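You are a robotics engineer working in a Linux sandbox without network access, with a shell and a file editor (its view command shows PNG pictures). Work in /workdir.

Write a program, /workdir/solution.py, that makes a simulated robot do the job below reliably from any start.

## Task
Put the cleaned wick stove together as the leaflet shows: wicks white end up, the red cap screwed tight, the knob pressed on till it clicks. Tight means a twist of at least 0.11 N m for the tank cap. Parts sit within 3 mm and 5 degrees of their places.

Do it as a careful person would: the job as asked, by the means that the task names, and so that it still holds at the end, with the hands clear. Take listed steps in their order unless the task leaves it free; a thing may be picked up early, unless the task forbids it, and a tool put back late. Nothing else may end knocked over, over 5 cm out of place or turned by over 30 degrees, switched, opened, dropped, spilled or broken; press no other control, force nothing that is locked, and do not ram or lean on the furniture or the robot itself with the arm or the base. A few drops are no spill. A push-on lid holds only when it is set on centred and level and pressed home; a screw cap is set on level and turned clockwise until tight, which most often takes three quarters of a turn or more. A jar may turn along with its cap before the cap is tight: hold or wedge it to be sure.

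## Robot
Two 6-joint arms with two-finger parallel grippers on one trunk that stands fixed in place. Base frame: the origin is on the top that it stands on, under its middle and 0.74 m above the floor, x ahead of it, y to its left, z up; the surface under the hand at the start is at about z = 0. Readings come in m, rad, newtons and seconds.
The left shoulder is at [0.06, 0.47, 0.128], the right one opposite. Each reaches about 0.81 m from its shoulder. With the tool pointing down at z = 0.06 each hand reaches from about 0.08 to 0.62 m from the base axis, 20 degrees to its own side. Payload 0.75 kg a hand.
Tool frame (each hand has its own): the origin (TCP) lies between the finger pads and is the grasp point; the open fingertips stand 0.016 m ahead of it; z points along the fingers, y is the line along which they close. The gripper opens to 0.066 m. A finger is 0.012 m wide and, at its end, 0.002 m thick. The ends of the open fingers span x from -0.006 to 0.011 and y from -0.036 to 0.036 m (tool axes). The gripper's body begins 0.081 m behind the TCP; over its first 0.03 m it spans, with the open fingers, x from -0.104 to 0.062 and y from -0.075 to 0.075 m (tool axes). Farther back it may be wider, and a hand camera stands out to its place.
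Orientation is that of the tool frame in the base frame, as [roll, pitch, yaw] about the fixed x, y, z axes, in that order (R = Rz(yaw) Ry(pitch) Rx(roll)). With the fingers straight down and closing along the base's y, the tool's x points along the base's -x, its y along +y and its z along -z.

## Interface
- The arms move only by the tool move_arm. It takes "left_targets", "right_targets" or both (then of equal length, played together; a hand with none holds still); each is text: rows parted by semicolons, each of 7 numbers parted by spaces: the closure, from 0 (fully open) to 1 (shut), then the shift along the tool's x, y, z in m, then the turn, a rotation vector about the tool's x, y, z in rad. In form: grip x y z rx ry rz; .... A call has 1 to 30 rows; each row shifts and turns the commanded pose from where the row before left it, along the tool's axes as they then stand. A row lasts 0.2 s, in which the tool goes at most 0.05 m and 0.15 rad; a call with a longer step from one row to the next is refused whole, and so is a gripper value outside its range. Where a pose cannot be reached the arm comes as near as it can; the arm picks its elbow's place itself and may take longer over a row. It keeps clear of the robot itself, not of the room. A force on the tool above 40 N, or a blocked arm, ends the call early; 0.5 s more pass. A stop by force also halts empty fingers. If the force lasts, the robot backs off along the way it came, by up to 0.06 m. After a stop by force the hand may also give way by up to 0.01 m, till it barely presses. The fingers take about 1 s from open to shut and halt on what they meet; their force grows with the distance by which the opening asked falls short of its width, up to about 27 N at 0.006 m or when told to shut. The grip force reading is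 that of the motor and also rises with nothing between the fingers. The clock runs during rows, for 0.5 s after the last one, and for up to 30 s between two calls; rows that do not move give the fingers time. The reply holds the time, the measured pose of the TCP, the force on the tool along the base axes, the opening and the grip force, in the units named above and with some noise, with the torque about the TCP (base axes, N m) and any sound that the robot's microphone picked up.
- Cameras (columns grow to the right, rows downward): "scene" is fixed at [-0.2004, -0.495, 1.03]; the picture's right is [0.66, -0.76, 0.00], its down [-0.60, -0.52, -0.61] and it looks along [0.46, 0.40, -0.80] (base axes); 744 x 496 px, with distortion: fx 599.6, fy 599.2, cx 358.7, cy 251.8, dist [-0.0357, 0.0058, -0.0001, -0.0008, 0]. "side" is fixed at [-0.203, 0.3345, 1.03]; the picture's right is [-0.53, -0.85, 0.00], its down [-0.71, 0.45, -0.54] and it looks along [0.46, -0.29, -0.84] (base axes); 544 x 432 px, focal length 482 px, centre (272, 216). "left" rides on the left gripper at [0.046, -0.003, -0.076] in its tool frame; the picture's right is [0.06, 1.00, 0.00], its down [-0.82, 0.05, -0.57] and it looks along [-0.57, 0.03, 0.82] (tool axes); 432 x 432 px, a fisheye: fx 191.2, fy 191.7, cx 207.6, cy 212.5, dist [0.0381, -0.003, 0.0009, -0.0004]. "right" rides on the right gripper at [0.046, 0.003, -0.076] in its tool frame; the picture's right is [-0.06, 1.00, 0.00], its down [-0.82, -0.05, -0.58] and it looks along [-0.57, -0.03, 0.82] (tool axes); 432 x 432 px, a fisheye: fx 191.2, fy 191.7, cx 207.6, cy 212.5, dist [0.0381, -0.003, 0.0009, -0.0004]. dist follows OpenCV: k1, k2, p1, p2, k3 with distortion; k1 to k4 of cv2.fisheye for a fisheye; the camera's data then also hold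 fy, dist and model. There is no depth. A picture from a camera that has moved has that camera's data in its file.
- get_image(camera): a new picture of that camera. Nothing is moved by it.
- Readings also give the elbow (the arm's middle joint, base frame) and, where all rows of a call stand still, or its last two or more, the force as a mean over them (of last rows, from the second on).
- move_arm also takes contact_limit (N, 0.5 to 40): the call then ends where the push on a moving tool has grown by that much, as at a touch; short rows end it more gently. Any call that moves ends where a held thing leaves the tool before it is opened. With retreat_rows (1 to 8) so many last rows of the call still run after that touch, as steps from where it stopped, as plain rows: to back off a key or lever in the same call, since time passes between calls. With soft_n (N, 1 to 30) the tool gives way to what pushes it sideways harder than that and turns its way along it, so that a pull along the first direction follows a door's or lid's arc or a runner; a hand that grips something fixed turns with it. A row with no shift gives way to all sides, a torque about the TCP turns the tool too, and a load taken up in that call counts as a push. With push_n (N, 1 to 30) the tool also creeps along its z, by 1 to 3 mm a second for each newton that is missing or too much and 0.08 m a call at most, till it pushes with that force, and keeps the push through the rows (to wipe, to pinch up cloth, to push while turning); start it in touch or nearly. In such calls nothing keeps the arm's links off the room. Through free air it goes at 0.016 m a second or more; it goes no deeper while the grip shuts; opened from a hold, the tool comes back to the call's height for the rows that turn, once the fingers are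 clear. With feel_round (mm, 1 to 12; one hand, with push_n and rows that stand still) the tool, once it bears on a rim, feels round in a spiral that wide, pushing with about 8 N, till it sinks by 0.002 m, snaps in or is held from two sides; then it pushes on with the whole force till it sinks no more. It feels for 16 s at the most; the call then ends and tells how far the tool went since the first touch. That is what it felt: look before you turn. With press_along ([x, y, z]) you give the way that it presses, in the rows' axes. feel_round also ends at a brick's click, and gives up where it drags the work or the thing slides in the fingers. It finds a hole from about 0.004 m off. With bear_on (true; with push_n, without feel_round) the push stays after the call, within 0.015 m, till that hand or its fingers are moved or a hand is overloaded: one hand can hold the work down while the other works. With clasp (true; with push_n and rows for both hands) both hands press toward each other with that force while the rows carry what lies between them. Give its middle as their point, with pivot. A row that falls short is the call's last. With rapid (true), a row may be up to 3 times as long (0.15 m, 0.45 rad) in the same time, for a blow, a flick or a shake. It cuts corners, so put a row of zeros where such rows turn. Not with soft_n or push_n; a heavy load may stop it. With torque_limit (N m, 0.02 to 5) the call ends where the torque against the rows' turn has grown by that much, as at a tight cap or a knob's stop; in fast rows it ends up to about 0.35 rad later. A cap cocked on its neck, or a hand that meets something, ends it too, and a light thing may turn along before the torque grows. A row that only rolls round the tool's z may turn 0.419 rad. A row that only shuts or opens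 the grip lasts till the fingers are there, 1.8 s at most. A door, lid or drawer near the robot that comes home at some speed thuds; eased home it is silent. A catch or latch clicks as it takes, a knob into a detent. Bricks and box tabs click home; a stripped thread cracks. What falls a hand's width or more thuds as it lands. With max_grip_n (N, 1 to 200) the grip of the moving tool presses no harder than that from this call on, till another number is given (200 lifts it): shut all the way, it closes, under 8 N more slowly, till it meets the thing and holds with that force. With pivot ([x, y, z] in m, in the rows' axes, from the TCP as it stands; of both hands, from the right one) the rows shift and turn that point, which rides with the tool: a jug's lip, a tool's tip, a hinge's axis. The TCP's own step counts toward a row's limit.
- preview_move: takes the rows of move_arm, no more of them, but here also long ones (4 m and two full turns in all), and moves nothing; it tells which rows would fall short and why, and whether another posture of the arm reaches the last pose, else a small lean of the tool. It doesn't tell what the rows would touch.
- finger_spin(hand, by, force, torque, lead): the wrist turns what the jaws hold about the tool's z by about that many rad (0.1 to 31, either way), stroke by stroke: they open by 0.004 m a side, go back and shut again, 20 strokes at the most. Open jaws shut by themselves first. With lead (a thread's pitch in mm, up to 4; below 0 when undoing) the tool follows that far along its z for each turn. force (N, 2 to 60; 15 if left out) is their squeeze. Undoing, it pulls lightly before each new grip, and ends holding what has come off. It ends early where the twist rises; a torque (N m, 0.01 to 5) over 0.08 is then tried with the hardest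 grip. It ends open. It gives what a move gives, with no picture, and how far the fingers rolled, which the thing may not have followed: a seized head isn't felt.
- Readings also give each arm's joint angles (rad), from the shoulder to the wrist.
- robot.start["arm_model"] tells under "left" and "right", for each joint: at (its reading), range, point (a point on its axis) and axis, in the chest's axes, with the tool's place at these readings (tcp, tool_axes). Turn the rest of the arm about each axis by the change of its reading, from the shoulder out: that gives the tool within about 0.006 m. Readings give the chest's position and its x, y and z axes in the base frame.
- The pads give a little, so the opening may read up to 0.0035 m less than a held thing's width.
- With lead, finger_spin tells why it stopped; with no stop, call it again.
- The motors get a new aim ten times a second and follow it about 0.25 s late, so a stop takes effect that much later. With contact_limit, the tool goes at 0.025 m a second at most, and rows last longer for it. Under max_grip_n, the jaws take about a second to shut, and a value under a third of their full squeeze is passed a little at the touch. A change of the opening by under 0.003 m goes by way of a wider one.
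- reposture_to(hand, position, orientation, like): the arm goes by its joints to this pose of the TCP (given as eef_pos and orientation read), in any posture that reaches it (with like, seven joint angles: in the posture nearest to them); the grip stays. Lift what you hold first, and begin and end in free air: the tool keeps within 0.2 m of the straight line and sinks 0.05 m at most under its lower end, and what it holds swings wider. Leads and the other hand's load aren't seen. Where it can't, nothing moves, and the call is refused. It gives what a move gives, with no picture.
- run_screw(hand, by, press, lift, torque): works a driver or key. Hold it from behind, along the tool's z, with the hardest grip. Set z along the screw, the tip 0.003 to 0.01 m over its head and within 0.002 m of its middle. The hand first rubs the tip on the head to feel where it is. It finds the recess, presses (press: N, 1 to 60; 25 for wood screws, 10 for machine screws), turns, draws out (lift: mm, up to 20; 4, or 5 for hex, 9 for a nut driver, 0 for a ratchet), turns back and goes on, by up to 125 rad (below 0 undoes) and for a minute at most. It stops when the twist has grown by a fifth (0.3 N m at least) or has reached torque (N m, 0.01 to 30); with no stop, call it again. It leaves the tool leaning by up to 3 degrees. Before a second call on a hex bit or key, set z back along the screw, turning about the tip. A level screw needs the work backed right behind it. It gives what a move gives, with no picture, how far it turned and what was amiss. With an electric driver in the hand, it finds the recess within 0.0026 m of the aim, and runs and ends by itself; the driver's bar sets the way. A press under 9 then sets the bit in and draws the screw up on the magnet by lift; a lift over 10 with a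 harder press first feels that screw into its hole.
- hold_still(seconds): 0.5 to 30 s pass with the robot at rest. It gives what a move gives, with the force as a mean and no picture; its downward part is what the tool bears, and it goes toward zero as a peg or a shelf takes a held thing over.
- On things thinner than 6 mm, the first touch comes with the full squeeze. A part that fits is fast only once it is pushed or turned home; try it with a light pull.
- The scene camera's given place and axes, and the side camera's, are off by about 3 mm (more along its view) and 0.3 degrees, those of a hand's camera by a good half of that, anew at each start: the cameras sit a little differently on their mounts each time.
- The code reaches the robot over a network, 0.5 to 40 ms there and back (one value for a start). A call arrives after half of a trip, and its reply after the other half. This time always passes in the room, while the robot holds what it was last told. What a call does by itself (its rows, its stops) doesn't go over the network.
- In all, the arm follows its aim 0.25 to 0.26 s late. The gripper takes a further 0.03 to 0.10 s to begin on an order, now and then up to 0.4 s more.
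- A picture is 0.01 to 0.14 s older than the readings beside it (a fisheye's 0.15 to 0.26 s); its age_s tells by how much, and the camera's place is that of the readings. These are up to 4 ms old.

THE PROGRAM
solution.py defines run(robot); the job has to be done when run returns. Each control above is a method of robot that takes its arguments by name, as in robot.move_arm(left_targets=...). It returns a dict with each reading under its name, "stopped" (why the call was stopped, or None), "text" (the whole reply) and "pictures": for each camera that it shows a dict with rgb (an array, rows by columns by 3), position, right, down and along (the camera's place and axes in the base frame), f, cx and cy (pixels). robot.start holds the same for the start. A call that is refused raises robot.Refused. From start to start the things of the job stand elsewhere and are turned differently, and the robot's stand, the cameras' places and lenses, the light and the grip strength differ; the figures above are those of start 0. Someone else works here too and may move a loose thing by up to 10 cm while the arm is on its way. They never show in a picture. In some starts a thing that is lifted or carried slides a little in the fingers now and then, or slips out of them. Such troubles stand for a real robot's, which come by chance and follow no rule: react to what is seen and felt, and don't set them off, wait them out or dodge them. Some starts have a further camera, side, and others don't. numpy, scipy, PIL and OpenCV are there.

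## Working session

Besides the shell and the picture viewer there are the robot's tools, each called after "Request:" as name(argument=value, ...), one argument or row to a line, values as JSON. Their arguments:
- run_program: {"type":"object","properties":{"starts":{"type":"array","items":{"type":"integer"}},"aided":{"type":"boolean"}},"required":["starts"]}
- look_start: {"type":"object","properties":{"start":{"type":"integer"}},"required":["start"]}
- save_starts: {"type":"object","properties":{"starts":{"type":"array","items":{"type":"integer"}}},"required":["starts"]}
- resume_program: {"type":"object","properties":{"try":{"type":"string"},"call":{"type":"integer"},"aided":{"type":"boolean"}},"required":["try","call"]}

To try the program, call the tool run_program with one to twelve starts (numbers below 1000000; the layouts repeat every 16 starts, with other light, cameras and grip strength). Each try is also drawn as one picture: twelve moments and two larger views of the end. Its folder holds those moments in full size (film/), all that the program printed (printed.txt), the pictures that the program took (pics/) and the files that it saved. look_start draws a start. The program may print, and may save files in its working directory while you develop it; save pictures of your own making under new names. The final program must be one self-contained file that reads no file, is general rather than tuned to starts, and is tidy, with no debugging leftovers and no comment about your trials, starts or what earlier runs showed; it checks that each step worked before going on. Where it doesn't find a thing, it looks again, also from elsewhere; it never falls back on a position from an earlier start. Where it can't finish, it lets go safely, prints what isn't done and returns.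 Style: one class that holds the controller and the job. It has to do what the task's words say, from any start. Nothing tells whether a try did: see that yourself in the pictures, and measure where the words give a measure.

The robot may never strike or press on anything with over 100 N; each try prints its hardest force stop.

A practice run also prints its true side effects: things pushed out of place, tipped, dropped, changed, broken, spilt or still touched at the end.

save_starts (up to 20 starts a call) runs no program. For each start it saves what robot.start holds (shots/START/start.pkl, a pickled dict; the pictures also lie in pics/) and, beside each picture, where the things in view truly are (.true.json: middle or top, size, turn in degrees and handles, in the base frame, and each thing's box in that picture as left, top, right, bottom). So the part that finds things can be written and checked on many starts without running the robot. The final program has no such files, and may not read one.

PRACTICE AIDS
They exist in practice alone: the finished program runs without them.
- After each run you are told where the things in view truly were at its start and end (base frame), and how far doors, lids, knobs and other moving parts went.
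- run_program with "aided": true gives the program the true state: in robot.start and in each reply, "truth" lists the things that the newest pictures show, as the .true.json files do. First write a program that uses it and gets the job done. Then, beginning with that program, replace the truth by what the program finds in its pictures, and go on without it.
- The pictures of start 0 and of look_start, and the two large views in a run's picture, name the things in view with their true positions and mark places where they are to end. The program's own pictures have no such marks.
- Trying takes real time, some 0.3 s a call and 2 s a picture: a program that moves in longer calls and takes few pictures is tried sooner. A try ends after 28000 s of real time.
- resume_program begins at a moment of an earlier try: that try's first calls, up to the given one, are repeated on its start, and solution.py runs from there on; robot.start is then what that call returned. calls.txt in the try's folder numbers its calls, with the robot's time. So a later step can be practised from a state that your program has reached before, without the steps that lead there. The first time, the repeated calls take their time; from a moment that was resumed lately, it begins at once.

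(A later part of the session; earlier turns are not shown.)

```bash
cd /workdir && cat src/o_survey.py src/p_job.py
```

```text
    # ------------------------------------------------------------ finding the things

    def park(self, arm):
        """Draws a hand back to its own side, if the way is free."""
        heading = 0.4 * bearing(arm.shoulder, (0.4, 0))
        goal = pose((*(arm.shoulder[:2] + polar(0.27, heading)), 0.27), pointing(heading, 0.2))
        if length(twist_between(self.where(arm), goal)) > 0.05:
            with suppress(Mishap):
                self.travel(arm, goal, right_of_way=False)

    def view_of(self, arm, target, turn=0.0, distance=0.32, tilts=(-8, 5, 20, 35), ahead=0.0):
        """A hand's picture of a target, taken from the side `turn` or as near to that as there is room."""
        yaws = bearing(arm.shoulder, target) + turn + DEG * np.array([0, 25, -25, 50, -50])
        goal, strain = self.viewpoint(arm, target, (distance, distance + 0.06), yaws, DEG * np.array(tilts), ahead)
        if strain < 0.5:
            with suppress(Mishap):
                self.travel(arm, goal)
        return self.look(arm)

    def fixed_views(self):
        names = [name for name in self.robot.start["pictures"] if name not in SHOULDERS]
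        return [make_view(self.robot.get_image(camera=name)["pictures"][name]) for name in names]

    def tank_in(self, view):
        """Where a view shows the tank, with what is mounted on it; None if it does not."""
        tank, doubt = self.tank, spread(8 * MM, 8 * MM, 2 * DEG, 4 * DEG)
        for spot, _ in likely_spots([view], tank, 3):
            guess = upright(*spot, 0, yaw_of(self.where(tank)))
            mounted = [(part.shape, guess @ part.pivot @ part.frame) for part in self.things if part.parent is tank]
            frame, support = confirm([view], tank, best_turn([view], tank, guess, doubt, mounted), doubt, mounted)
            if support > SEEN:
                return frame
        return None

    def find_tank(self, arm):
        """Searches a hand's pictures for the tank, wherever it was thought to be."""
        arm.knows_tank = False
        for x, y, turn in ((0.33, 0, 0), (0.33, 0, 0.7), (0.3, -0.2, -0.5), (0.3, 0.2, 0.5), (0.2, 0, -0.7)):
            with self.wary(TANK_HEIGHT):
                self.park(self.other(arm))
                view = self.view_of(arm, (x, y, 0.08), turn, 0.33, (12, 25, 32, 40), 12 * DEG)
            frame = self.tank_in(view)
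            if frame is None:
                continue
            if length(twist_between(self.where(self.tank), frame) * (1, 1, 0, 0, 0, 0.25)) > 0.045:
                self.attach(self.tank, None, upright(*frame[:2, 3], 0, yaw_of(frame)), 100 * MOVED)
            arm.knows_tank = self.observe(view, self.tank, 0.85 * SEEN, frame)
            if arm.knows_tank:
                return
        raise Mishap("the tank was not found")

    def calibrate(self, arm):
        """Learns an arm's errors from views of the tank in several postures. Gives the views."""
        self.find_tank(arm)
        views = []
        for turn in DEG * np.array([50, -50, 25, -25, 0]):
            view = self.view_of(arm, carry(self.where(self.tank), 0.08 * UP), turn, 0.3, (12, 25, 32, 40), 12 * DEG)
            views += [view] * view.shows_tank
            if len(views) == 2:
                return views
        raise Mishap(f"the {arm.name} camera does not make out the tank")

    def sweep_table(self, arm, turn=0.0):
        self.park(self.other(arm))
        return [self.view_of(arm, (x, y * np.sign(arm.shoulder[1]), 0), turn)
                for x, y in ((0.12, 0.13), (0.2, 0.3), (0.33, 0.22), (0.38, 0.42), (0.25, 0.42))]

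    def loose(self, name):
        return [thing for thing in self.things if thing.name == name and thing.parent is None]

    def missing(self, name):
        return len(PARTS[name]["seats"]) - sum(thing.name == name for thing in self.things)

    def forget(self, thing):
        self.things = [other for other in self.things if other is not thing]

    def find_parts(self, views, name, may_lean=False):
        """Adds the parts of this name that the views show on the table and that are not yet known."""
        part, wanted, found = SimpleNamespace(**PARTS[name]), self.missing(name), []
        level = spread(3 * MM, 1 * MM, 0, 4 * DEG * bool(part.turns))
        stances = [(FLOOR, level, 0)] + [(FLOOR + TRAY[2] / 2, level + LEANING, 0.07)] * int(may_lean)
        taken = [(row[:2], row[4]) for row in FIXTURES if row[4] < SHOULDER_PLATE]
        taken += [(self.where(thing)[:2, 3], thing.size / 2) for thing in self.things if thing.name != "stand"]
        for spot, votes in likely_spots(views, part, wanted + 4) if wanted else ():
            if sum(merit > votes + 0.75 for merit, _, _ in found) >= wanted:
                break
            if any(length(spot - at) < 0.8 * (radius + part.size / 2) for at, radius in taken):
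                continue
            for height, doubt, handicap in stances:
                guess = best_turn(views, part, upright(*spot, height), doubt, self.scenery())
                frame, support = confirm(views, part, guess, doubt, self.scenery())
                if support > SEEN + handicap and (handicap or support + votes > 0.8):
                    found.append((support + votes - handicap, frame, doubt))
        for _, frame, doubt in sorted(found, key=lambda one: -one[0])[:wanted]:
            self.things.append(self.new_node(None, frame, 2 * doubt, name=name, **PARTS[name]))

    def survey(self):
        """Calibrates both arms and finds the parts, the trays and the rack."""
        self.calibrate(self.right)
        views = self.calibrate(self.left) + self.sweep_table(self.left) + self.sweep_table(self.right)
        rims = tray_rims(views, self.where(self.tank))
        for turn in (1.1, -1.1, None):
            for name in sorted(PARTS, key=lambda name: -PARTS[name]["size"]):
                self.find_parts(views, name)
            if turn is None or not any(map(self.missing, PARTS)):
                break
            views = self.fixed_views() + [view for arm in self.arms for view in self.sweep_table(arm, turn)]
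        self.fixtures = np.vstack([FIXTURES, rims, rack_under([self.where(wick) for wick in self.loose("wick")])])

    def search(self, arm, name, spot):
        """Looks for a lost part: first round the spot where it was, then all over the table."""
        wanted = self.missing(name)
        self.park(self.other(arm))
        views = [self.view_of(arm, (*spot[:2], 0), turn) for turn in (0, 1, -1)]
        for turn in (0.3, -1.1, None):
            self.find_parts(views, name, may_lean=PARTS[name]["size"] > 0.05)
            if turn is None or self.missing(name) < wanted:
                break
            views = self.sweep_table(arm, turn) + self.sweep_table(self.other(arm), turn)

    # ------------------------------------------------------------ handling parts

    def stand_by(self, arm, part, *spots, sides=(25, 32, 18, 10, 0)):
        """Puts a hand where it sees a part's seat from the side, and leaves the other one room where that is and
        at some spots. Tells whether there is such a place; if not, the hand is parked."""
        target = carry(self.where(self.tank), np.mean(part.seats, 0)[:3, 3] + part.entry * UP)
        yaws = bearing(arm.shoulder, target) + np.sign(arm.shoulder[1]) * DEG * np.array(sides)
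        shunned = [(*spot[:2], 0, 1, 0.115, 0) for spot in (self.where(self.other(arm))[:3, 3], *spots)]
        goal, strain = self.viewpoint(arm, target, (0.3, 0.34, 0.38), yaws, DEG * np.array([50, 40, 58]), 12 * DEG,
                                      shunned)
        if strain < 0.5:
            with suppress(Mishap):
                if length(twist_between(self.where(arm), goal)) > 0.03:
                    self.travel(arm, goal, right_of_way=False)
                return True
        self.park(arm)
        return False

    def watch_tank(self, arm, part):
        """Has a hand stand by. Tells whether the tank is still in its place; if not, it is searched for."""
        if not self.stand_by(arm, part) or self.inspect(self.tank, MOVED, arm) > 0.8 * SEEN:
            return True
        print("The tank is not where it was: looking for it.")
        self.park(arm)
        self.park(self.other(arm))
        self.unsettle(self.tank, 100 * MOVED)
        self.find_tank(arm)
        self.stand_by(arm, part)
        return False

    def inspect(self, part, slip, *arms):
        return self.track([self.look(arm) for arm in arms], part, slip)

    def misfit(self, part, seat):
        """The twist by which a part is off a seat."""
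        return twist_between(self.where(self.tank) @ seat, self.where(part))

    def tool_for(self, arm, seat, height):
        """The pose of the tool that brings what it holds to a height over a seat."""
        return raised(self.where(self.tank) @ seat, height) @ inverse(self.where(arm.held)) @ self.where(arm)

    def rise(self, arm, height):
        self.move(arm, self.lifted(arm, self.where(arm), height), stride=0.014)

    def take(self, part, plan):
        """Comes down on a part under sight, grips it and lifts it a little."""
        arm, clear = plan.arm, part.height - part.grip + 8 * MM

        def grasp(height):
            return raised(self.where(part) @ plan.hold, height)

        def sight():
            before = grasp(0)
            if self.inspect(part, MOVED, arm) < 0.9 * SEEN:
                raise Mishap(f"the {part.name} is not where it was")
            return length((grasp(0) - before)[:3, 3])

        self.stand_by(self.other(arm), part, grasp(0)[:3, 3])
        arm.closure = closure_for(part.width + 16 * MM)
        self.travel(arm, grasp(clear + 18 * MM))
        if sight() > 4 * MM:
            self.move(arm, grasp(clear + 8 * MM))
            sight()
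        self.move(arm, grasp(clear))
        self.settle(arm, grasp(clear), 1.5 * MM)
        if not self.move(arm, grasp(0), stride=0.012):
            raise Mishap(f"the hand does not get down to the {part.name}")
        sight()
        self.settle(arm, grasp(0), 0.8 * MM)
        self.set_jaws(arm, 0, max_grip_n=part.squeeze)
        if not holds(arm, part):
            self.set_jaws(arm, part.width + 14 * MM)
            raise Mishap(f"the fingers missed the {part.name}")
        tool, origin, arm.held = self.where(arm), self.where(part), part
        self.attach(part, arm, inverse(tool) @ origin, SLIDE / 9, pose(PINCH))
        # A wide part may reach under the shoulder's plate: it is drawn out before it is lifted.
        outward = (origin[:3, 3] - arm.shoulder) * (1, 1, 0)
        drawn = pose(unit(outward) * max(SHOULDER_PLATE + part.size / 2 - length(outward), 0))
        part.origin = drawn @ origin
        self.move(arm, raised(tool, 7 * MM), drawn @ raised(tool, 9 * MM), drawn @ raised(tool, 0.04), stride=0.012)
        self.inspect(part, SLIDE, arm)

    def sink(self, arm, seat, entry, clear, *watchers):
        """Lowers the held part into a seat that it enters at the height `entry` over it."""
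        part = arm.held

        def goal(height):
            return self.tool_for(arm, seat @ upright(*aside, 0), height)

        def foot():
            return (inverse(self.where(arm)) @ self.where(part))[:3, 3]

        def above():
            return self.misfit(part, seat)[2]

        for aside in [(0, 0), (0, 0), *around(1.2 * MM, 4)]:
            self.unsettle(part, SLIDE / 25)
            self.inspect(part, SLIDE, arm)
            self.move(arm, goal(min(above(), clear + 15 * MM)), goal(entry + 10 * MM), stride=0.012)
            self.settle(arm, goal(entry + 8 * MM), 0.8 * MM, foot())
            self.inspect(part, SLIDE, arm, *watchers)
            with suppress(Mishap):
                self.settle(arm, goal(entry + 2.5 * MM), point=foot())
                for height in np.arange(entry - 0.5 * MM, max(entry - 8 * MM, 0), -3.5 * MM):
                    shift = carry(goal(height), foot()) - self.where(part)[:3, 3]
                    self.step_joints(arm, self.shifted_joints(arm, foot(), shift))
                for height in sorted({max(part.short - 2 * MM, entry - 10 * MM), part.short - 2 * MM}, reverse=True):
                    self.move(arm, goal(height), stride=0.006)
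                    if above() > height + 7 * MM:
                        break
                stayed_in_hand = not 0 < self.inspect(part, SLIDE / 9, arm) < 0.9 * SEEN
                if stayed_in_hand and part.short + 2 * MM < above() < entry - 4 * MM:
                    self.move(arm, goal(part.short - 6 * MM), stride=0.006)
                if stayed_in_hand and above() < part.short + 2.5 * MM:
                    return
            self.rise(arm, entry + 15 * MM - above())
        raise Mishap(f"the {part.name} does not go in")

    def insert(self, arm, seat):
        """Carries the held part to its seat and lowers it in, while the other hand watches."""
        part, helper = arm.held, self.other(arm)
        self.watch_tank(helper, part)
        for _ in range(3):
            self.travel(arm, self.tool_for(arm, seat, part.clear + 25 * MM))
            if self.watch_tank(helper, part):
                break
        else:
            raise Mishap("the tank is not in sight")
        self.sink(arm, seat, part.entry, part.clear, helper)

    def press_home(self, arm):
        """Presses the held knob straight down, a little harder each time, till it is heard to click."""
        for depth in (3, 5, 8, 12, 16):
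            if not self.clicked:
                self.step_joints(arm, self.shifted_joints(arm, PINCH, -depth * MM * UP))
        if not self.clicked:
            raise Mishap("the knob did not click")

    def let_go(self, arm):
        part, arm.held = arm.held, None
        self.attach(part, None, self.where(part), ASKEW)
        self.set_jaws(arm, part.width + 12 * MM)
        self.rise(arm, part.height - part.grip + 20 * MM)
        self.unsettle(self.tank, MOVED / 200)

    def put_back(self, arm):
        """Sets the held part down where it was taken, or failing that on whatever is just below."""
        part = arm.held
        entry = max(part.shape.sunk, part.short + 4 * MM)
        try:
            self.travel(arm, raised(part.origin @ part.hold, entry + 30 * MM))
            self.sink(arm, inverse(self.where(self.tank)) @ part.origin, entry, entry)
        except Mishap:
            with suppress(Mishap):
                self.move(arm, raised(self.where(arm), FLOOR - self.where(part)[2, 3]), contact_limit=20)
        self.let_go(arm)

    def seated(self, arm, part, seat):
        """Tells whether a part is seen to sit in its seat, from other sides if in doubt. If not, it is loose again."""
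        for side in (None, 0, 40):
            if side is not None:
                self.watch_tank(self.other(arm), part)
                self.park(self.other(arm))
                self.view_of(arm, carry(self.where(self.tank) @ seat, part.height * UP), side * DEG, 0.22, (12, 25, 35))
                self.stand_by(self.other(arm), part, sides=(side, 20))
            self.attach(part, self.tank, seat, PLAY, raised(seat, part.height))
            support = self.inspect(part, ASKEW, arm, self.other(arm))
            misfit = lever(part.height * UP) @ self.misfit(part, seat)
            in_place = length(misfit[:2]) < 2.6 * MM and misfit[2] < 2.3 * MM and length(misfit[3:5]) < 5 * DEG
            if support > SEEN and in_place and (self.clicked or part.name != "knob"):
                self.attach(part, self.tank, seat, PLAY)
                return True
        self.attach(part, None, self.where(part), ASKEW / 4)
        if support < SEEN:
            self.forget(part)
        return False

    def fetch_and_fit(self, part, seat):
        """One try at a part. Tells whether it is then seated; a part that got away is searched for."""
        plan, self.clicked = self.plan(part, seat), False
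        arm, part.hold, wanted = plan.arm, plan.hold, self.missing(part.name)
        self.tried.append(self.where(part) @ plan.hold)
        try:
            self.take(part, plan)
            self.insert(arm, plan.seat)
            if part.name == "knob":
                self.press_home(arm)
            self.let_go(arm)
        except Mishap as mishap:
            print(f"Trying again: {mishap}.")
            if arm.held and holds(arm, part):
                self.put_back(arm)
            else:
                self.attach(part, None, self.where(part), ASKEW)
                arm.held = None
                self.rise(arm, 0.06)
            arm.closure = 0.0
        if length(self.misfit(part, seat)[:2]) > 0.05 or self.where(part)[2, 3] < 0.04:
            self.forget(part)
        elif self.seated(arm, part, plan.seat):
            return True
        if self.missing(part.name) > wanted:
            with self.wary(LOOSE_HEIGHT):
                self.search(arm, part.name, self.where(part)[:3, 3])
        return False

    def mount(self, name, seat):
        """Takes a part to a seat, and goes on till it is seen to sit there. Gives the part."""
        self.tried = []
        for _ in range(8):
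            if not self.loose(name):
                raise Mishap(f"no {name} was found")
            part = min(self.loose(name), key=lambda one: length(self.misfit(one, seat)[:3]))
            if self.fetch_and_fit(part, seat):
                return part
        raise Mishap(f"the {name} could not be seated")

    def cap_hold(self, cap, yaw, tilt, height=0.0):
        return pose(self.where(cap)[:3, 3] + (cap.grip + height) * UP, pointing(yaw, tilt)) @ pose(-PINCH)

    def screw_down(self, cap, arm, tilt, first):
        """Turns the cap clockwise in strokes that begin at the hand's yaw `first`, till it is down and tight."""
        def hold(yaw, height=0.0):
            return self.cap_hold(cap, yaw, tilt, height)

        def heading():
            return first + wrapped(yaw_of(self.where(arm)) + np.pi - first)

        def stroke(start, end):
            """Grips the cap and turns it. Tells whether it stopped at the torque TIGHT."""
            self.move(arm, *map(hold, np.linspace(heading(), start, 5)[1:]))
            self.settle(arm, hold(start), 0.8 * MM)
            self.set_jaws(arm, 0, max_grip_n=cap.squeeze)
            if not holds(arm, cap):
                raise Mishap("the fingers missed the cap")
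            free = self.move(arm, *[hold(yaw, -2 * MM) for yaw in np.linspace(start, end, 17)[1:]], torque_limit=0.1)
            stuck = False
            for yaw in () if free else np.arange(heading() - 4 * DEG, end - 4 * DEG, -4 * DEG):
                self.move(arm, hold(yaw, -2 * MM))
                stuck = arm.twist > TIGHT
                if stuck:
                    self.move(arm, self.where(arm))
                    break
            self.set_jaws(arm, cap.width + 12 * MM)
            self.unsettle(cap, spread(0.2 * MM, 1 * MM, 0.2 * DEG, 0))
            self.unsettle(self.tank, MOVED / 200)
            return stuck

        self.watch_tank(self.other(arm), cap)
        arm.closure = closure_for(cap.width + 12 * MM)
        self.travel(arm, hold(first - 30 * DEG, 35 * MM))
        self.inspect(cap, ASKEW, arm, self.other(arm))
        self.move(arm, hold(first, 15 * MM))
        for count in range(1, 25):
            stuck = stroke(first, first - STROKE)
            if stuck or count % 4 == 0:
                self.inspect(cap, ASKEW, arm, self.other(arm))
            if stuck and self.misfit(cap, cap.seats[0])[2] < -3.5 * MM:
                return
            if stuck:
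                # A cap that binds while it is still high sits cocked: it is turned back and started anew.
                stroke(first - STROKE, first)
        raise Mishap("the cap does not go tight")

    def tighten(self, cap):
        """Screws the cap down, with the hand and in the sector for which the posts leave most room."""
        hull, yaws = self.hull(cap.width + 12 * MM), np.arange(0, 2 * np.pi, STROKE / 8)
        for _ in range(3):
            choices = []
            for arm in self.arms:
                bodies = self.obstacles(arm, cap)
                for tilt in (-9 * DEG, 9 * DEG):
                    strains = [self.strain(arm, self.cap_hold(cap, yaw, tilt), hull, bodies) for yaw in yaws]
                    choices += [(np.roll(strains, 8 - k)[:9].sum(), arm, tilt, yaw) for k, yaw in enumerate(yaws)]
            _, arm, tilt, first = min(choices, key=lambda choice: choice[0])
            try:
                self.screw_down(cap, arm, tilt, first)
                return
            except Mishap as mishap:
                print(f"Trying again: {mishap}.")
                self.set_jaws(arm, cap.width + 12 * MM)
            finally:
                self.rise(arm, 35 * MM)
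        raise Mishap("the cap did not go tight")

    # ------------------------------------------------------------ the job

    def clear_hands(self):
        """Sets down what is still held, and draws both hands back."""
        for arm in sorted(self.arms, key=lambda arm: arm.held is None):
            with suppress(Mishap):
                if arm.held:
                    self.put_back(arm)
                self.park(arm)

    def run(self):
        left_to_do = list(PARTS)
        try:
            with self.wary(LOOSE_HEIGHT):
                self.survey()
            for name, part in PARTS.items():
                tank = self.where(self.tank)
                for seat in sorted(part["seats"], key=lambda one: -length((tank @ one)[:3, 3] - self.left.shoulder)):
                    mounted = self.mount(name, seat)
                if name == "cap":
                    self.tighten(mounted)
                left_to_do.remove(name)
            print("The stove is put together.")
        except Mishap as mishap:
            print(f"Stopped because {mishap}. Not done: {', '.join(left_to_do)}.")
        finally:
            self.clear_hands()


def run(robot):
    StoveAssembler(robot).run()
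```

```bash
cd /workdir && cat src/b_arm.py src/m_class.py src/n_plan.py
```

```text
# ---------------------------------------------------------------- arms

SHOULDERS = {"left": np.array([0.06, 0.47, 0.128]), "right": np.array([0.06, -0.47, 0.128])}
UPPER_ARM, FOREARM, HAND = np.array([0.05955, 0.0, 0.3]), 0.3, 0.1997
ARM_RADIUS = 0.03
# Each joint's axis, the link that follows it, and its working range.
LINKS = ((2, 0 * UP), (1, UPPER_ARM), (1, FOREARM * UP), (2, 0 * UP), (1, 0 * UP), (2, HAND * UP))
JOINT_RANGE = np.array([(-2.9, 2.9), (-1.7, 1.15), (0.5, 2.85), (-1.9, 1.9), (0.35, 2.08), (-2.8, 2.8)])
# The joint motions from which detours are drawn.
DETOURS = np.array([(0.25, 0, 0, 0, 0, 0.25), (0, 0.25, -0.25, 0, 0, 0), (0, 0, 0.1, 0, -0.1, 0),
                    (0, 0, 0, 0.05, 0, 0), (0, 0, 0, 0, 0.05, 0), (0, 0, 0, 0, 0, 0.5)])
# The tool's axes with the fingers down, the point where the fingertips pinch, and their widest opening.
DOWN, PINCH, OPENING = np.diag([-1.0, 1.0, -1.0]), np.array([4.0, 0.0, 14.0]) * MM, 66 * MM

# How far each joint trails its command: dry friction (rad), its growth with load and the sag (rad per N m).
FRICTION = np.array([2.0, 4.0, 8.7, 3.5, 5.0, 1.7]) * 1e-3
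LOAD_FRICTION = np.array([0.0, 1.45, 0.0, 0.0, 0.0, 0.0]) * 1e-3
SAG = np.array([0.0, 3.0, 2.3, 12.0, 8.0, 0.0]) * 1e-3

# How far an arm may be from its readings: joint offsets, flex per N m, and a rest that changes with posture.
JOINT_DOUBT = np.array([1.5, 1.5, 1.5, 3.0, 3.0, 3.0]) * DEG
FLEX_DOUBT = np.array([0.01, 4.0, 4.0, 20.0, 20.0, 10.0]) * 1e-3
SLACK = spread(0.6 * MM, 0.6 * MM, 0.15 * DEG, 0.15 * DEG)


def chain(shoulder, joints, load=0.0):
    """The tool's pose at these joint angles, its slopes by them, and gravity's torque on each joint."""
    place, turn, points, axes = shoulder, np.eye(3), np.zeros((6, 3)), np.zeros((6, 3))
    for k, (axis, link) in enumerate(LINKS):
        points[k], axes[k] = place, turn[:, axis]
        turn = turn @ spin(axis, joints[k])
        place = place + turn @ link
    moment = np.zeros((6, 3))
    for borne_by, mass, centre in ((2, 0.8, points[1:3].mean(0)), (3, 0.7, points[2:4].mean(0)),
                                   (6, 0.8, points[4] + turn @ (-0.012, 0, 0.08)), (6, load, place)):
        moment[:borne_by] += 9.81 * mass * (centre - points[:borne_by])
    return SimpleNamespace(tool=pose(place, turn), slopes=np.r_[np.cross(axes, place - points).T, axes.T],
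                           torque=axes[:, 1] * moment[:, 0] - axes[:, 0] * moment[:, 1])


def joints_for(shoulder, tool):
    """The joint angles, elbow up, that come nearest to a pose of the tool."""
    wrist = tool[:3, 3] - HAND * tool[:3, 2] - shoulder
    upper, crook = length(UPPER_ARM), np.arctan2(UPPER_ARM[0], UPPER_ARM[2])
    bend = np.arccos(np.clip((wrist @ wrist - upper ** 2 - FOREARM ** 2) / (2 * upper * FOREARM), -1, 0.99))
    waist = np.arctan2(wrist[1], wrist[0])
    lift = np.arctan2(length(wrist[:2]), wrist[2]) - np.arctan2(FOREARM * np.sin(bend), upper + FOREARM * np.cos(bend))
    rest = (spin(2, waist) @ spin(1, lift + bend)).T @ tool[:3, :3]
    return np.array([waist, lift - crook, bend + crook, np.arctan2(rest[1, 2], rest[0, 2]),
                     np.arccos(np.clip(rest[2, 2], -1, 1)), np.arctan2(rest[2, 1], -rest[2, 0])])


def leeway(joints):
    """How far the nearest joint is from the end of its working range; below 0 out of reach."""
    return min((joints - JOINT_RANGE[:, 0]).min(), (JOINT_RANGE[:, 1] - joints).min())


def limb_points(shoulder, joints):
    """Points on both flanks of the forearm, and on the upper arm's crook where it faces the side wall."""
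    upper = spin(2, joints[0]) @ spin(1, joints[1])
    forearm = pose(shoulder + upper @ UPPER_ARM, upper @ spin(1, joints[2]))
    flanks = [(0, side * ARM_RADIUS, share * FOREARM) for side in (-1, 1) for share in (0.4, 0.55, 0.7, 0.85, 1)]
    return np.vstack([carry(forearm, flanks), shoulder + upper @ (UPPER_ARM * UP) - (0, ARM_RADIUS, 0)])


def pointing(yaw, tilt):
    """The tool's axes with the fingers down, then swung forward by `tilt` in the direction `yaw`."""
    return spin(2, yaw) @ spin(1, -tilt) @ DOWN


def closure_for(width):
    return float(np.clip(1 - width / OPENING, 0, 1))


def bearing(start, end):
    return np.arctan2(end[1] - start[1], end[0] - start[0])


def straight(start, end, stride):
    """The poses that lead straight from one to another, a stride apart at most."""
    twist = twist_between(start, end)
    count = int(max(length(twist[:3]) / stride, length(twist[3:]) / 0.14)) + 1
    return [nudged(start, twist * k / count) for k in range(1, count + 1)]


def swept(shoulder, *postures, stride=0.025):
    """The tool's poses as the joints turn evenly from posture to posture."""
    poses = []
    for first, last in zip(postures, postures[1:]):
        slopes = chain(shoulder, (first + last) / 2).slopes
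        count = int(max(length(slopes[:3] @ (last - first)) / stride, abs(last - first).max() / 0.11)) + 1
        poses += [chain(shoulder, joints).tool for joints in np.linspace(first, last, count + 1)[1:]]
    return poses



# ---------------------------------------------------------------- the controller and the job

# The share of a thing's outline that lies on edges where it counts as seen.
SEEN = 0.45
# The strains at which a way is narrow, a way is barred, and a hold is not worth trying.
NARROW, BARRED, HOPELESS = 0.15, 1.2, 8
# The torque (N m) at which the cap is tight, with room for the wrist's friction, and the turn of one stroke.
TIGHT, STROKE = 0.28, 80 * DEG
# How far a thing may be from where it is expected: on the table, in its seat, and in the fingers.
MOVED, LEANING = spread(4 * MM, 0, 0, 2 * DEG), spread(3 * MM, 6 * MM, 6 * DEG, 0)
PLAY, ASKEW = spread(0.8 * MM, 0.6 * MM, 0.4 * DEG, 1 * DEG), spread(2 * MM, 4 * MM, 3 * DEG, 2 * DEG)
SLIDE = np.diag(np.square([3 * MM, 1 * MM, 4 * MM, 4 * DEG, 10 * DEG, 4 * DEG]))


def holds(arm, part):
    """Whether the jaws stand as wide as they do on this part."""
    return max(0.8 * part.width - 1.5 * MM, 1 * MM) < arm.width < part.width + 4 * MM


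class Mishap(Exception):
    """A step did not go as it should."""


class StoveAssembler:
    """Keeps one joint estimate of the arms' errors and the things' poses, and does the job by it."""

    def __init__(self, robot):
        self.robot = robot
        self.state, self.covariance = np.zeros(0), np.zeros((0, 0))
        self.tank = self.new_node(None, np.eye(4), MOVED, name="tank", **TANK)
        self.things, self.unseen, self.clicked, self.tried = [self.tank], 0.0, False, []
        self.arms = [SimpleNamespace(name=name, shoulder=shoulder, joints=None, closure=0.0, held=None,
                                     knows_tank=False, trail=np.zeros((2, 6))) for name, shoulder in SHOULDERS.items()]
        self.left, self.right = self.arms
        self.fixtures = FIXTURES
        for arm in self.arms:
            arm.errors = self.allot(np.diag(np.r_[JOINT_DOUBT, FLEX_DOUBT] ** 2))
            arm.slack = self.allot(SLACK)
            arm.camera = self.new_node(arm, np.eye(4), spread(2 * MM, 2 * MM, 0.2 * DEG, 0.2 * DEG), name=arm.name)
            arm.fingers = self.new_node(arm, np.eye(4), spread(0, 0, 0, 0), name="fingers", size=0.1)
        self.take_readings(robot.start)
        for arm in self.arms:
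            arm.command = chain(arm.shoulder, arm.joints).tool

    # ------------------------------------------------------------ the estimate

    def allot(self, covariance):
        """Adds cells to the state, and gives their slice."""
        cells = slice(len(self.state), len(self.state) + len(covariance))
        self.state = np.pad(self.state, (0, len(covariance)))
        self.covariance = np.pad(self.covariance, (0, len(covariance)))
        self.covariance[cells, cells] = covariance
        return cells

    def new_node(self, parent, frame, doubt, **fields):
        """Something with a pose in the estimate: a thing, a camera or a pair of fingers."""
        node = SimpleNamespace(cells=self.allot(doubt), **fields)
        self.attach(node, parent, frame, doubt)
        return node

    def attach(self, node, parent, frame, doubt, pivot=None):
        """Starts a node's estimate anew: `frame` in its parent (an arm, a node or None for the table),
        uncertain by `doubt` about the pose `pivot`."""
        node.parent, node.pivot = parent, frame if pivot is None else pivot
        node.frame = inverse(node.pivot) @ frame
        self.state[node.cells] = self.covariance[node.cells] = self.covariance[:, node.cells] = 0
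        self.covariance[node.cells, node.cells] = doubt

    def posture(self, arm, joints):
        return chain(arm.shoulder, joints, arm.held.mass if arm.held else 0.0)

    def locate(self, node):
        """The true pose of a tool or node, and its slopes by the state."""
        slopes = np.zeros((6, len(self.state)))
        if node is None:
            return np.eye(4), slopes
        if node is self.left or node is self.right:
            torque = self.posture(node, node.joints).torque
            offset, flex = self.state[node.errors].reshape(2, 6)
            links = chain(node.shoulder, node.joints + offset + flex * torque)
            slopes[:, node.errors], slopes[:, node.slack] = np.c_[links.slopes, links.slopes * torque], np.eye(6)
            return nudged(links.tool, self.state[node.slack]), slopes
        parent, slopes = self.locate(node.parent)
        pivot = parent @ node.pivot
        frame = pivot @ pose(*self.state[node.cells].reshape(2, 3)) @ node.frame
        slopes = lever(frame[:3, 3] - parent[:3, 3]) @ slopes
        slopes[:, node.cells] = lever(frame[:3, 3] - pivot[:3, 3]) @ np.kron(np.eye(2), pivot[:3, :3])
        return frame, slopes

    def where(self, node):
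        return self.locate(node)[0]

    def sighting(self, view, thing):
        """A thing's expected pose in a view, its slopes by the state, and its covariance."""
        view.pose, camera_slopes = self.locate(view.camera)
        frame, slopes = self.locate(thing)
        ray = frame[:3, 3] - view.pose[:3, 3]
        slopes = slopes - lever(ray) @ camera_slopes
        blur = 0.15 * length(ray) / view.focal[0]
        doubt = slopes @ self.covariance @ slopes.T + spread(blur, blur, 2 * blur / thing.size, 2 * blur / thing.size)
        doubt[:3, :3] += np.outer(ray, ray) * (2 * blur / thing.size) ** 2
        return frame, slopes, doubt

    def scenery(self, thing=None):
        """The shapes and poses of all that may hide a thing."""
        return [(other.shape, self.where(other)) for other in self.things if other is not thing]

    def measure(self, views, thing, start=None):
        """Fits a thing to views, within the doubt that the first of them leaves of its expected pose."""
        guess, _, doubt = [self.sighting(view, thing) for view in views][0]
        return fit_shape(views, thing.shape, guess, doubt, self.scenery(thing), start)

    def believe(self, view, thing, fit):
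        """Takes a fit into the estimate, by an iterated Kalman update."""
        seen, before = inverse(view.pose) @ fit.pose, self.state
        for _ in range(3):
            frame, slopes, doubt = self.sighting(view, thing)
            gain = np.linalg.solve(doubt, slopes @ self.covariance).T
            self.state = before + gain @ (twist_between(frame, view.pose @ seen) + slopes @ (self.state - before))
        shrunk = self.covariance - gain @ (doubt - np.linalg.inv(np.linalg.inv(doubt) + fit.information)) @ gain.T
        self.covariance = (shrunk + shrunk.T) / 2
        view.pose = self.where(view.camera)

    def observe(self, view, thing, support=SEEN, start=None):
        """Takes a thing into the estimate if a view shows it well enough, and tells whether it does."""
        fit = self.measure([view], thing, start)
        if fit is None or fit.support < support:
            return False
        self.believe(view, thing, fit)
        return True

    def unsettle(self, thing, doubt):
        self.covariance[thing.cells, thing.cells] += doubt

    def track(self, views, thing, slip):
        """Observes a thing that may have moved by the covariance `slip`. Gives how well the views support it."""
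        near = self.measure(views, thing)
        if near is None:
            return 0
        self.unsettle(thing, slip)
        fit = self.measure(views, thing)
        if fit is None or fit.support < max(near.support + 0.045, SEEN):
            self.unsettle(thing, -slip)
            fit = near
        for view in views:
            self.observe(view, thing, 0.85 * SEEN, fit.pose)
        return fit.support

    def look(self, arm):
        """A picture from the hand at rest; the fingers tell how the camera sits, and are then masked."""
        self.take_readings(self.robot.hold_still(seconds=0.5))
        view = make_view(self.robot.get_image(camera=arm.name)["pictures"][arm.name])
        view.camera = arm.camera
        arm.camera.pivot = inverse(chain(arm.shoulder, arm.joints).tool) @ view.pose
        if not arm.held and arm.width > 30 * MM:
            arm.fingers.shape = finger_edges(arm.width)
            self.observe(view, arm.fingers, 0.55)
        view.pose = self.where(arm.camera)
        for hand in self.arms:
            for points in finger_blocks(hand.width) + [HAND_BODY] * (hand is not arm):
                blot(view, carry(self.where(hand), points))
        view.clear[int(view.centre[1] + 0.78 * view.focal[1]):] = 0
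        view.shows_tank = arm.knows_tank and self.observe(view, self.tank)
        return view

    # ------------------------------------------------------------ motion

    def take_readings(self, reply):
        """Notes a reply's readings and what was heard. Gives the reply."""
        for arm in self.arms:
            turn = Rotation.from_euler("xyz", reply[f"{arm.name}_orientation"]).as_matrix()
            joints = joints_for(arm.shoulder, pose(reply[f"{arm.name}_eef_pos"], turn))
            if arm.joints is not None:
                self.loosen(arm, np.exp(-length(joints - arm.joints) / 0.8))
            arm.joints, arm.width = joints, reply[f"{arm.name}_gripper_width"]
            arm.twist = reply[f"{arm.name}_wrist_torque"][2]
        for line in reply["text"].splitlines():
            if line.startswith("heard"):
                self.clicked = "pop" not in line and (self.clicked or "snap" in line or "click" in line)
        return reply

    def loosen(self, arm, kept):
        """Forgets all but the share `kept` of what is known of an arm's slack."""
        self.state[arm.slack] *= kept
        self.covariance[arm.slack] *= kept
        self.covariance[:, arm.slack] *= kept
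        self.covariance[arm.slack, arm.slack] += (1 - kept ** 2) * SLACK

    def readings_for(self, arm, tool):
        """What the joints read when the tool truly has this pose."""
        joints = joints_for(arm.shoulder, nudged(tool, -self.state[arm.slack]))
        offset, flex = self.state[arm.errors].reshape(2, 6)
        return joints - offset - flex * self.posture(arm, joints - offset).torque

    def command_for(self, arm, joints, way):
        """The pose to command so that the joints, each moving its `way` (-1 to 1), come to these readings."""
        torque = self.posture(arm, joints).torque
        lead = way * (FRICTION + LOAD_FRICTION * abs(torque) + arm.trail[1]) + arm.trail[0] - SAG * torque
        return chain(arm.shoulder, joints + lead).tool

    def send(self, arm, commands, **options):
        """Plays commanded poses as rows. Tells whether they ran to their end."""
        rows, complete = [], True
        for command in commands:
            twist = twist_between(arm.command, command)
            count = int(max(length(twist[:3]) / 0.049, length(twist[3:]) / 0.149)) + 1
            for _ in range(count):
                step = (twist.reshape(2, 3) @ arm.command[:3, :3]).ravel() / count
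                rows.append(" ".join(f"{value:.6f}" for value in (arm.closure, *step)))
                arm.command = nudged(arm.command, twist / count)
        while rows and complete:
            try:
                reply = self.robot.move_arm(**{f"{arm.name}_targets": "; ".join(rows[:30])}, **options)
            except self.robot.Refused as refusal:
                raise Mishap(f"a move of the {arm.name} hand was refused") from refusal
            self.take_readings(reply)
            rows, complete = rows[30:], not reply["stopped"] and "out of reach" not in reply["text"]
        if not complete:
            arm.command = chain(arm.shoulder, arm.joints).tool
            self.step_joints(arm, arm.joints)
        if arm.held and not holds(arm, arm.held):
            raise Mishap(f"the {arm.held.name} slipped out of the fingers")
        return complete

    def move(self, arm, *waypoints, stride=0.035, **options):
        """Leads the tool through true poses. Tells whether it got to the last one."""
        commands, before = [], arm.joints
        for start, end in zip([self.where(arm), *waypoints], waypoints):
            for tool in straight(start, end, stride):
                joints = self.readings_for(arm, tool)
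                commands.append(self.command_for(arm, joints, np.clip((joints - before) / 1e-3, -1, 1)))
                before = joints
        return self.send(arm, commands, **options)

    def step_joints(self, arm, joints):
        """A small, exact move of the joints. Gives what it shows of their friction; None if it failed."""
        way = np.sign(joints - arm.joints) * (abs(joints - arm.joints) > 0.4e-3)
        command = self.command_for(arm, joints, way)
        try:
            reply = self.take_readings(self.robot.reposture_to(
                hand=arm.name, position=command[:3, 3].tolist(),
                orientation=Rotation.from_matrix(command[:3, :3]).as_euler("xyz").tolist(),
                like=np.insert(arm.joints * (1 if arm is self.right else (-1, 1, 1, -1, 1, -1)), 2, 0).tolist()))
        except self.robot.Refused:
            return None
        arm.command = chain(arm.shoulder, arm.joints).tool if reply["stopped"] else command
        return None if reply["stopped"] else np.array([abs(way), way]) * np.clip(joints - arm.joints, -0.01, 0.01)

    def shifted_joints(self, arm, point, shift):
        """The readings that shift a point of the tool while the wrist's joints stay."""
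        slopes = lever(self.where(arm)[:3, :3] @ point) @ chain(arm.shoulder, arm.joints).slopes
        return arm.joints + np.r_[np.linalg.solve(slopes[:3, :3], shift), 0, 0, 0]

    def settle(self, arm, goal, tolerance=0.5 * MM, point=PINCH):
        """Works off what friction left of a move in free air, till a point of the tool is at its place."""
        for attempt in range(9):
            tool = self.where(arm)
            miss = carry(goal, point) - carry(tool, point)
            aligned = length(twist_between(tool, goal)[3:] * (0.5, 0.5, 1)) < 0.4 * DEG * tolerance / (0.5 * MM)
            if aligned and length(miss * (1, 1, 0.4)) < tolerance * (1 + attempt / 10):
                return
            if length(miss) > 20 * MM:
                break
            joints = self.shifted_joints(arm, point, miss) if aligned else self.readings_for(arm, goal)
            lesson = self.step_joints(arm, joints)
            if lesson is None:
                break
            arm.trail = np.clip(arm.trail + 0.3 * lesson, -0.006, 0.006)
        if length(carry(goal, point) - carry(self.where(arm), point)) > 4 * MM:
            raise Mishap(f"the {arm.name} hand does not get to its place")

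    def set_jaws(self, arm, width, **options):
        arm.closure = closure_for(width)
        self.send(arm, [arm.command], **options)

    # ------------------------------------------------------------ planning

    def obstacles(self, arm, ignored=None):
        """The round bodies that stand in an arm's way, but for the other hand."""
        things = [thing for thing in self.things if thing is not arm.held and thing is not ignored]
        return np.vstack([self.fixtures, (0.3, 0, 0, self.unseen, 1, 0),
                          *[standing(thing.shape, self.where(thing)) for thing in things]])

    def hand_bodies(self, arm):
        return np.array([(x, y, z - half, z + half, radius, 0) for *at, half, radius in HAND_LUMPS
                         for x, y, z in [carry(self.where(arm), at)]])

    @contextmanager
    def wary(self, height):
        """Keeps the hands above a height, below which anything may stand."""
        before, self.unseen = self.unseen, height
        try:
            yield
        finally:
            self.unseen = before

    def other(self, arm):
        return self.left if arm is self.right else self.right

    def hull(self, width, cargo=None, room=4 * MM):
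        """Points on the hand and what it carries, and the room that each of them should have."""
        points = np.vstack([HAND_BODY, *finger_blocks(width)])
        if cargo is None:
            return points, np.interp(points[:, 2], (-0.08, 0.016), (0.018, room))
        return np.vstack([points, cargo]), np.full(len(points) + len(cargo), 0.022)

    def strain(self, arm, tool, hull, bodies):
        """How ill a pose suits the arm: 0 with room all round, about 1 at a touch or out of reach."""
        joints = self.readings_for(arm, tool)
        limbs = limb_points(arm.shoulder, joints)
        points, margins = np.vstack([carry(tool, hull[0]), limbs]), np.r_[hull[1], np.full(len(limbs), ARM_RADIUS)]
        return crowding(points, margins, bodies) + np.clip(0.3 - leeway(joints) / 0.15, 0, 3) ** 2

    def lifted(self, arm, tool, height):
        """The pose raised by a height, or as far as the arm reaches."""
        for rise in np.arange(height, 0, -0.005):
            if leeway(joints_for(arm.shoulder, raised(tool, rise))) > -0.05:
                return raised(tool, rise)
        return tool

    def route(self, arm, goal):
        """The best way found to a pose, over or round what stands between, and its worst strain."""
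        start, cargo = self.where(arm), np.zeros((0, 3))
        if arm.held:
            cargo = carry(inverse(start) @ self.where(arm.held), skin(arm.held.shape))
        hull = self.hull(max(arm.width, (1 - arm.closure) * OPENING), cargo)
        bodies = np.vstack([self.obstacles(arm), self.hand_bodies(self.other(arm))])
        given = [(end, self.strain(arm, end, hull, bodies)) for end in (start, goal)]
        random, best, least = np.random.default_rng(0), None, np.inf
        for attempt in range(150):
            detour = attempt > 5
            if detour and least < 0.15 + 0.008 * attempt:
                break
            level = max(start[2, 3], goal[2, 3]) + 0.04 * (attempt % 6 - 1) if attempt else 0
            shares = np.minimum(random.uniform(0.2, 2, 2), 1) if detour else (1, 1)
            ends = [self.lifted(arm, end, share * (level - end[2, 3])) for end, share in zip((start, goal), shares)]
            postures = [joints_for(arm.shoulder, end) for end in ends]
            if detour:
                share = random.uniform(0.1, 0.9)
                via = share * postures[0] + (1 - share) * postures[1] + random.normal(0, 1, 6) @ DETOURS
                postures.insert(1, np.clip(via, *JOINT_RANGE.T))
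            poses = (straight(start, ends[0], 0.025) * (ends[0] is not start) + swept(arm.shoulder, *postures)
                     + straight(ends[1], goal, 0.025) * (ends[1] is not goal))
            cost, worst = 0.004 * len(poses), 0
            for tool in poses:
                excuse = max(strain * (length(tool[:3, 3] - end[:3, 3]) < 0.06) for end, strain in given)
                strain = self.strain(arm, tool, hull, bodies)
                strain -= 0.9 * min(strain, excuse)
                cost, worst = cost + strain, max(worst, strain)
                if cost > least:
                    break
            else:
                best, least = (poses, worst), cost
        return best

    def travel(self, arm, goal, right_of_way=True):
        """Takes a hand to a pose. If its way is narrow, the other hand makes room and this one goes slowly."""
        for _ in range(2):
            poses, strain = self.route(arm, goal)
            if strain > 2 * NARROW and right_of_way and not self.other(arm).held:
                self.park(self.other(arm))
                poses, strain = self.route(arm, goal)
            if strain > BARRED:
                break
            if self.move(arm, *poses, stride=0.045 if strain < NARROW else 0.01):
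                return
        raise Mishap(f"the way of the {arm.name} hand is barred")

    def viewpoint(self, arm, target, distances, yaws, tilts, ahead, shunned=()):
        """The best of some poses that show the hand's camera a target beside the fingertips; earlier ones
        are preferred. Gives it with its strain."""
        hull, bodies = self.hull(OPENING, np.zeros((0, 3))), np.vstack([self.obstacles(arm), *shunned])
        aims = (0.046, 0, -0.076) + np.outer(distances, spin(1, -ahead) @ UP)
        tools = [pose(target, pointing(yaw, tilt)) @ pose(-aim) for aim in aims for yaw in yaws for tilt in tilts]
        strains = [self.strain(arm, tool, hull, bodies) + 0.005 * k for k, tool in enumerate(tools)]
        return tools[np.argmin(strains)], min(strains)

    def plan(self, part, seat):
        """Chooses the arm, its hold on a part, and the part's turn at its seat, with most room at both ends."""
        start, end = self.where(part), self.where(self.tank) @ seat
        count = 6 if part.turns and part.offset else 24
        yaws, best = np.arange(count) * 2 * np.pi / count, SimpleNamespace(cost=np.inf)
        matching = np.subtract.outer(range(count), range(count)) % (count // (part.turns or count)) == 0
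        wide, narrow = self.hull(min(part.width + 16 * MM, OPENING), room=9 * MM), self.hull(part.width + 8 * MM)
        for arm in self.arms:
            bodies = self.obstacles(arm, part)
            crossing = 0.2 * (start[1, 3] * np.sign(arm.shoulder[1]) < -0.1)

            def cost(tool, hull, rise):
                if min(leeway(joints_for(arm.shoulder, raised(tool, up))) for up in (0, rise)) < -0.05:
                    return np.inf
                roll, reach = joints_for(arm.shoulder, tool)[5], length((tool[:3, 3] - arm.shoulder)[:2])
                return (self.strain(arm, tool, hull, bodies) + self.strain(arm, raised(tool, rise), hull, bodies)
                        + 0.03 * roll ** 2 + 0.4 * (1 + tool[2, 2]) + 0.3 * reach
                        + sum(0.3 * np.exp(-3 * length(twist_between(tool, old))) for old in self.tried))

            for tilt in part.tilts:
                for offset in {part.offset, -part.offset}:
                    holds = [upright(0, 0, 0, yaw) @ pose((0, offset, part.grip), pointing(0, tilt)) @ pose(-PINCH)
                             for yaw in yaws]
                    taking = [cost(start @ hold, wide, part.height - part.grip + 0.03) for hold in holds]
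                    if min(taking) >= best.cost:
                        continue
                    placing = [cost(raised(end @ hold, part.short), narrow, part.entry - part.short + 0.02)
                               for hold in holds]
                    costs = np.where(matching, np.add.outer(taking, placing), np.inf) + crossing
                    i, j = np.unravel_index(costs.argmin(), costs.shape)
                    if costs[i, j] < best.cost:
                        best = SimpleNamespace(cost=costs[i, j], arm=arm, hold=holds[i], tilt=tilt,
                                               seat=seat @ upright(0, 0, 0, yaws[j] - yaws[i]))
        if best.cost > HOPELESS:
            raise Mishap(f"the {part.name} is out of reach")
        return best
```

```bash
cd /workdir && cat dev/ev.py dev/sl.sh dev/slides.py dev/drops.py dev/land.py | head -150; ls runs/025_start3008 runs/024_start2016 | head -70
```

```text
import sys,re,glob
# compact event list per run:  ev.py runprefix
for d in sorted(glob.glob(f'/workdir/runs/{sys.argv[1]}*'),key=lambda d:int(d.split('start')[1])):
    o=[]; last=None
    try: L=open(d+'/say.txt').read().split('\n')
    except OSError: print(d,'no log'); continue
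    for l in L:
        w=l.split(); e=None
        if 'UNSEATED' in l or 'MISHAP' in l or 'NOTE' in l: e=l[:110]
        elif 'SEATED' in l: o.append(w[2][:2])
        elif 'REFUSED' in l: e=w[0]+' REF'
        elif '>>' in l and 'heard: snap' not in l and 'torque grew' not in l: e=w[0]+' '+re.sub(r'; the commanded pose.*one|approached as far as the arm can|None|move_arm','',' '.join(w[2:]))[:130]
        elif 'inhand' in l:
            v=list(map(float,re.findall(r'-?\d+\.\d+',l)))[2:]
            if (max(map(abs,v[:3]))>4 or max(map(abs,v[3:]))>6) and (not last or last[0]!=w[2] or max(abs(a-b) for a,b in zip(v,last[1]))>3): e=f'{w[0]} slid {w[2]} '+','.join(f'{x:.0f}' for x in v); last=(w[2],v)
        elif 'worst' in l and float(w[-1])>.4: e=f'{w[0]} worst {w[-1]}'
        if e and not (o and o[-1].split()[1:3]==f'[{e}]'.split()[1:3] and 'slid' not in e and 'NOTE' not in e): o.append(f'[{e}]')
    print(d.split('/')[-1],' '.join(o)[:int(sys.argv[2]) if len(sys.argv)>2 else 900])
#!/bin/bash
# sl.sh run a b : log slice without tank fits
awk -v a=$2 -v b=$3 '/^[0-9]+ /{n=$1} n>=a && n<=b' /workdir/runs/$1/say.txt | grep -v "fit tank\|checkpoint" | sed 's/  */ /g; s/ t=[0-9.]*//' | cut -c1-100
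import glob,re,collections,numpy as np
O=collections.defaultdict(list); S=collections.defaultdict(list)
for f in sorted(glob.glob('/workdir/runs/0*/say.txt')):
    r=f.split('/')[3]
    if int(r[:3])<16: continue
    for l in open(f):
        if '=====' in l: cur=l.split()[2]; last=0; k=0; inj=False
        inj=inj or 'inject' in l if '=====' not in l and 'cur' in dir() else False
        m=re.search(r'inhand \w+ w=\S+ s=(\S+) \[(.*?)\]',l)
        if m and float(m.group(1))>.45:
            z=float(m.group(2).split()[2])
            if z-last>2.6 and k<3: O[cur].append(round(z-last)); S[r].append(cur[:3]+str(round(z-last)))
            last=z; k+=1
        if 'slipped out' in l and not inj: O[cur].append(99); S[r].append(cur[:3]+'X')
for k,v in O.items(): print(k,sorted(v))
print('; '.join(k[9:]+' '+' '.join(v) for k,v in S.items()))
import glob,re
N=0
for f in sorted(glob.glob('/workdir/runs/0*/say.txt')):
    if int(f.split('/')[3][:3])<15: continue
    L=open(f).read().split('\n'); N+=len(L)>900; ph=''; done=False
    for i,l in enumerate(L):
        m=re.match(r'\d+ ===== (\w+)',l)
        if m: cur=m.group(1); k=0; done=False
        if 'inhand' in l: k+=1
        if ('left the tool' in l or 'slipped out' in l) and not done:
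            done=True; near=' '.join(L[i-3:i+3]); r=re.search(r'row (\d+)',l)
            nxt=[x for x in L[i:] if ' found ' in x or 'SEATED' in x][:1]
            print(f.split('/')[3],cur,['lift','travel','hover','hover','hover'][min(k,4)],r and r.group(1),'thud'*('thud' in near),re.sub(r'array|\s+',' ',nxt[0])[3:70] if nxt else '')
print(N)
from vz import *
import re
for d in sorted(glob.glob(f'/workdir/runs/{sys.argv[1]}_*')):
    L=pickle.load(open(d+'/log.pkl','rb')); v=L[-1]; T=v['truth']; T=T['things'] if isinstance(T,dict) else T
    inj=[l.strip() for l in open(d+'/say.txt') if 'inject' in l]
    print(d[-4:],inj[-1:],[(t['centre'],t.get('tilt')) for t in T if v['tag'] in t['name']])
runs/024_start2016:
calls.txt
ck_137.pkl
ck_279.pkl
ck_323.pkl
ck_370.pkl
ck_418.pkl
ck_465.pkl
ck_51.pkl
ck_512.pkl
ck_564.pkl
ck_607.pkl
ck_656.pkl
ck_701.pkl
ck_740.pkl
ck_780.pkl
ck_803.pkl
ck_845.pkl
ck_886.pkl
ck_91.pkl
film
film.png
log.pkl
pics
printed.txt
say.txt
solution.py

runs/025_start3008:
calls.txt
ck_134.pkl
ck_277.pkl
ck_323.pkl
ck_371.pkl
ck_418.pkl
ck_463.pkl
ck_51.pkl
ck_511.pkl
ck_554.pkl
ck_600.pkl
ck_643.pkl
ck_694.pkl
ck_90.pkl
film
film.png
log.pkl
pics
printed.txt
say.txt
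solution.py
```

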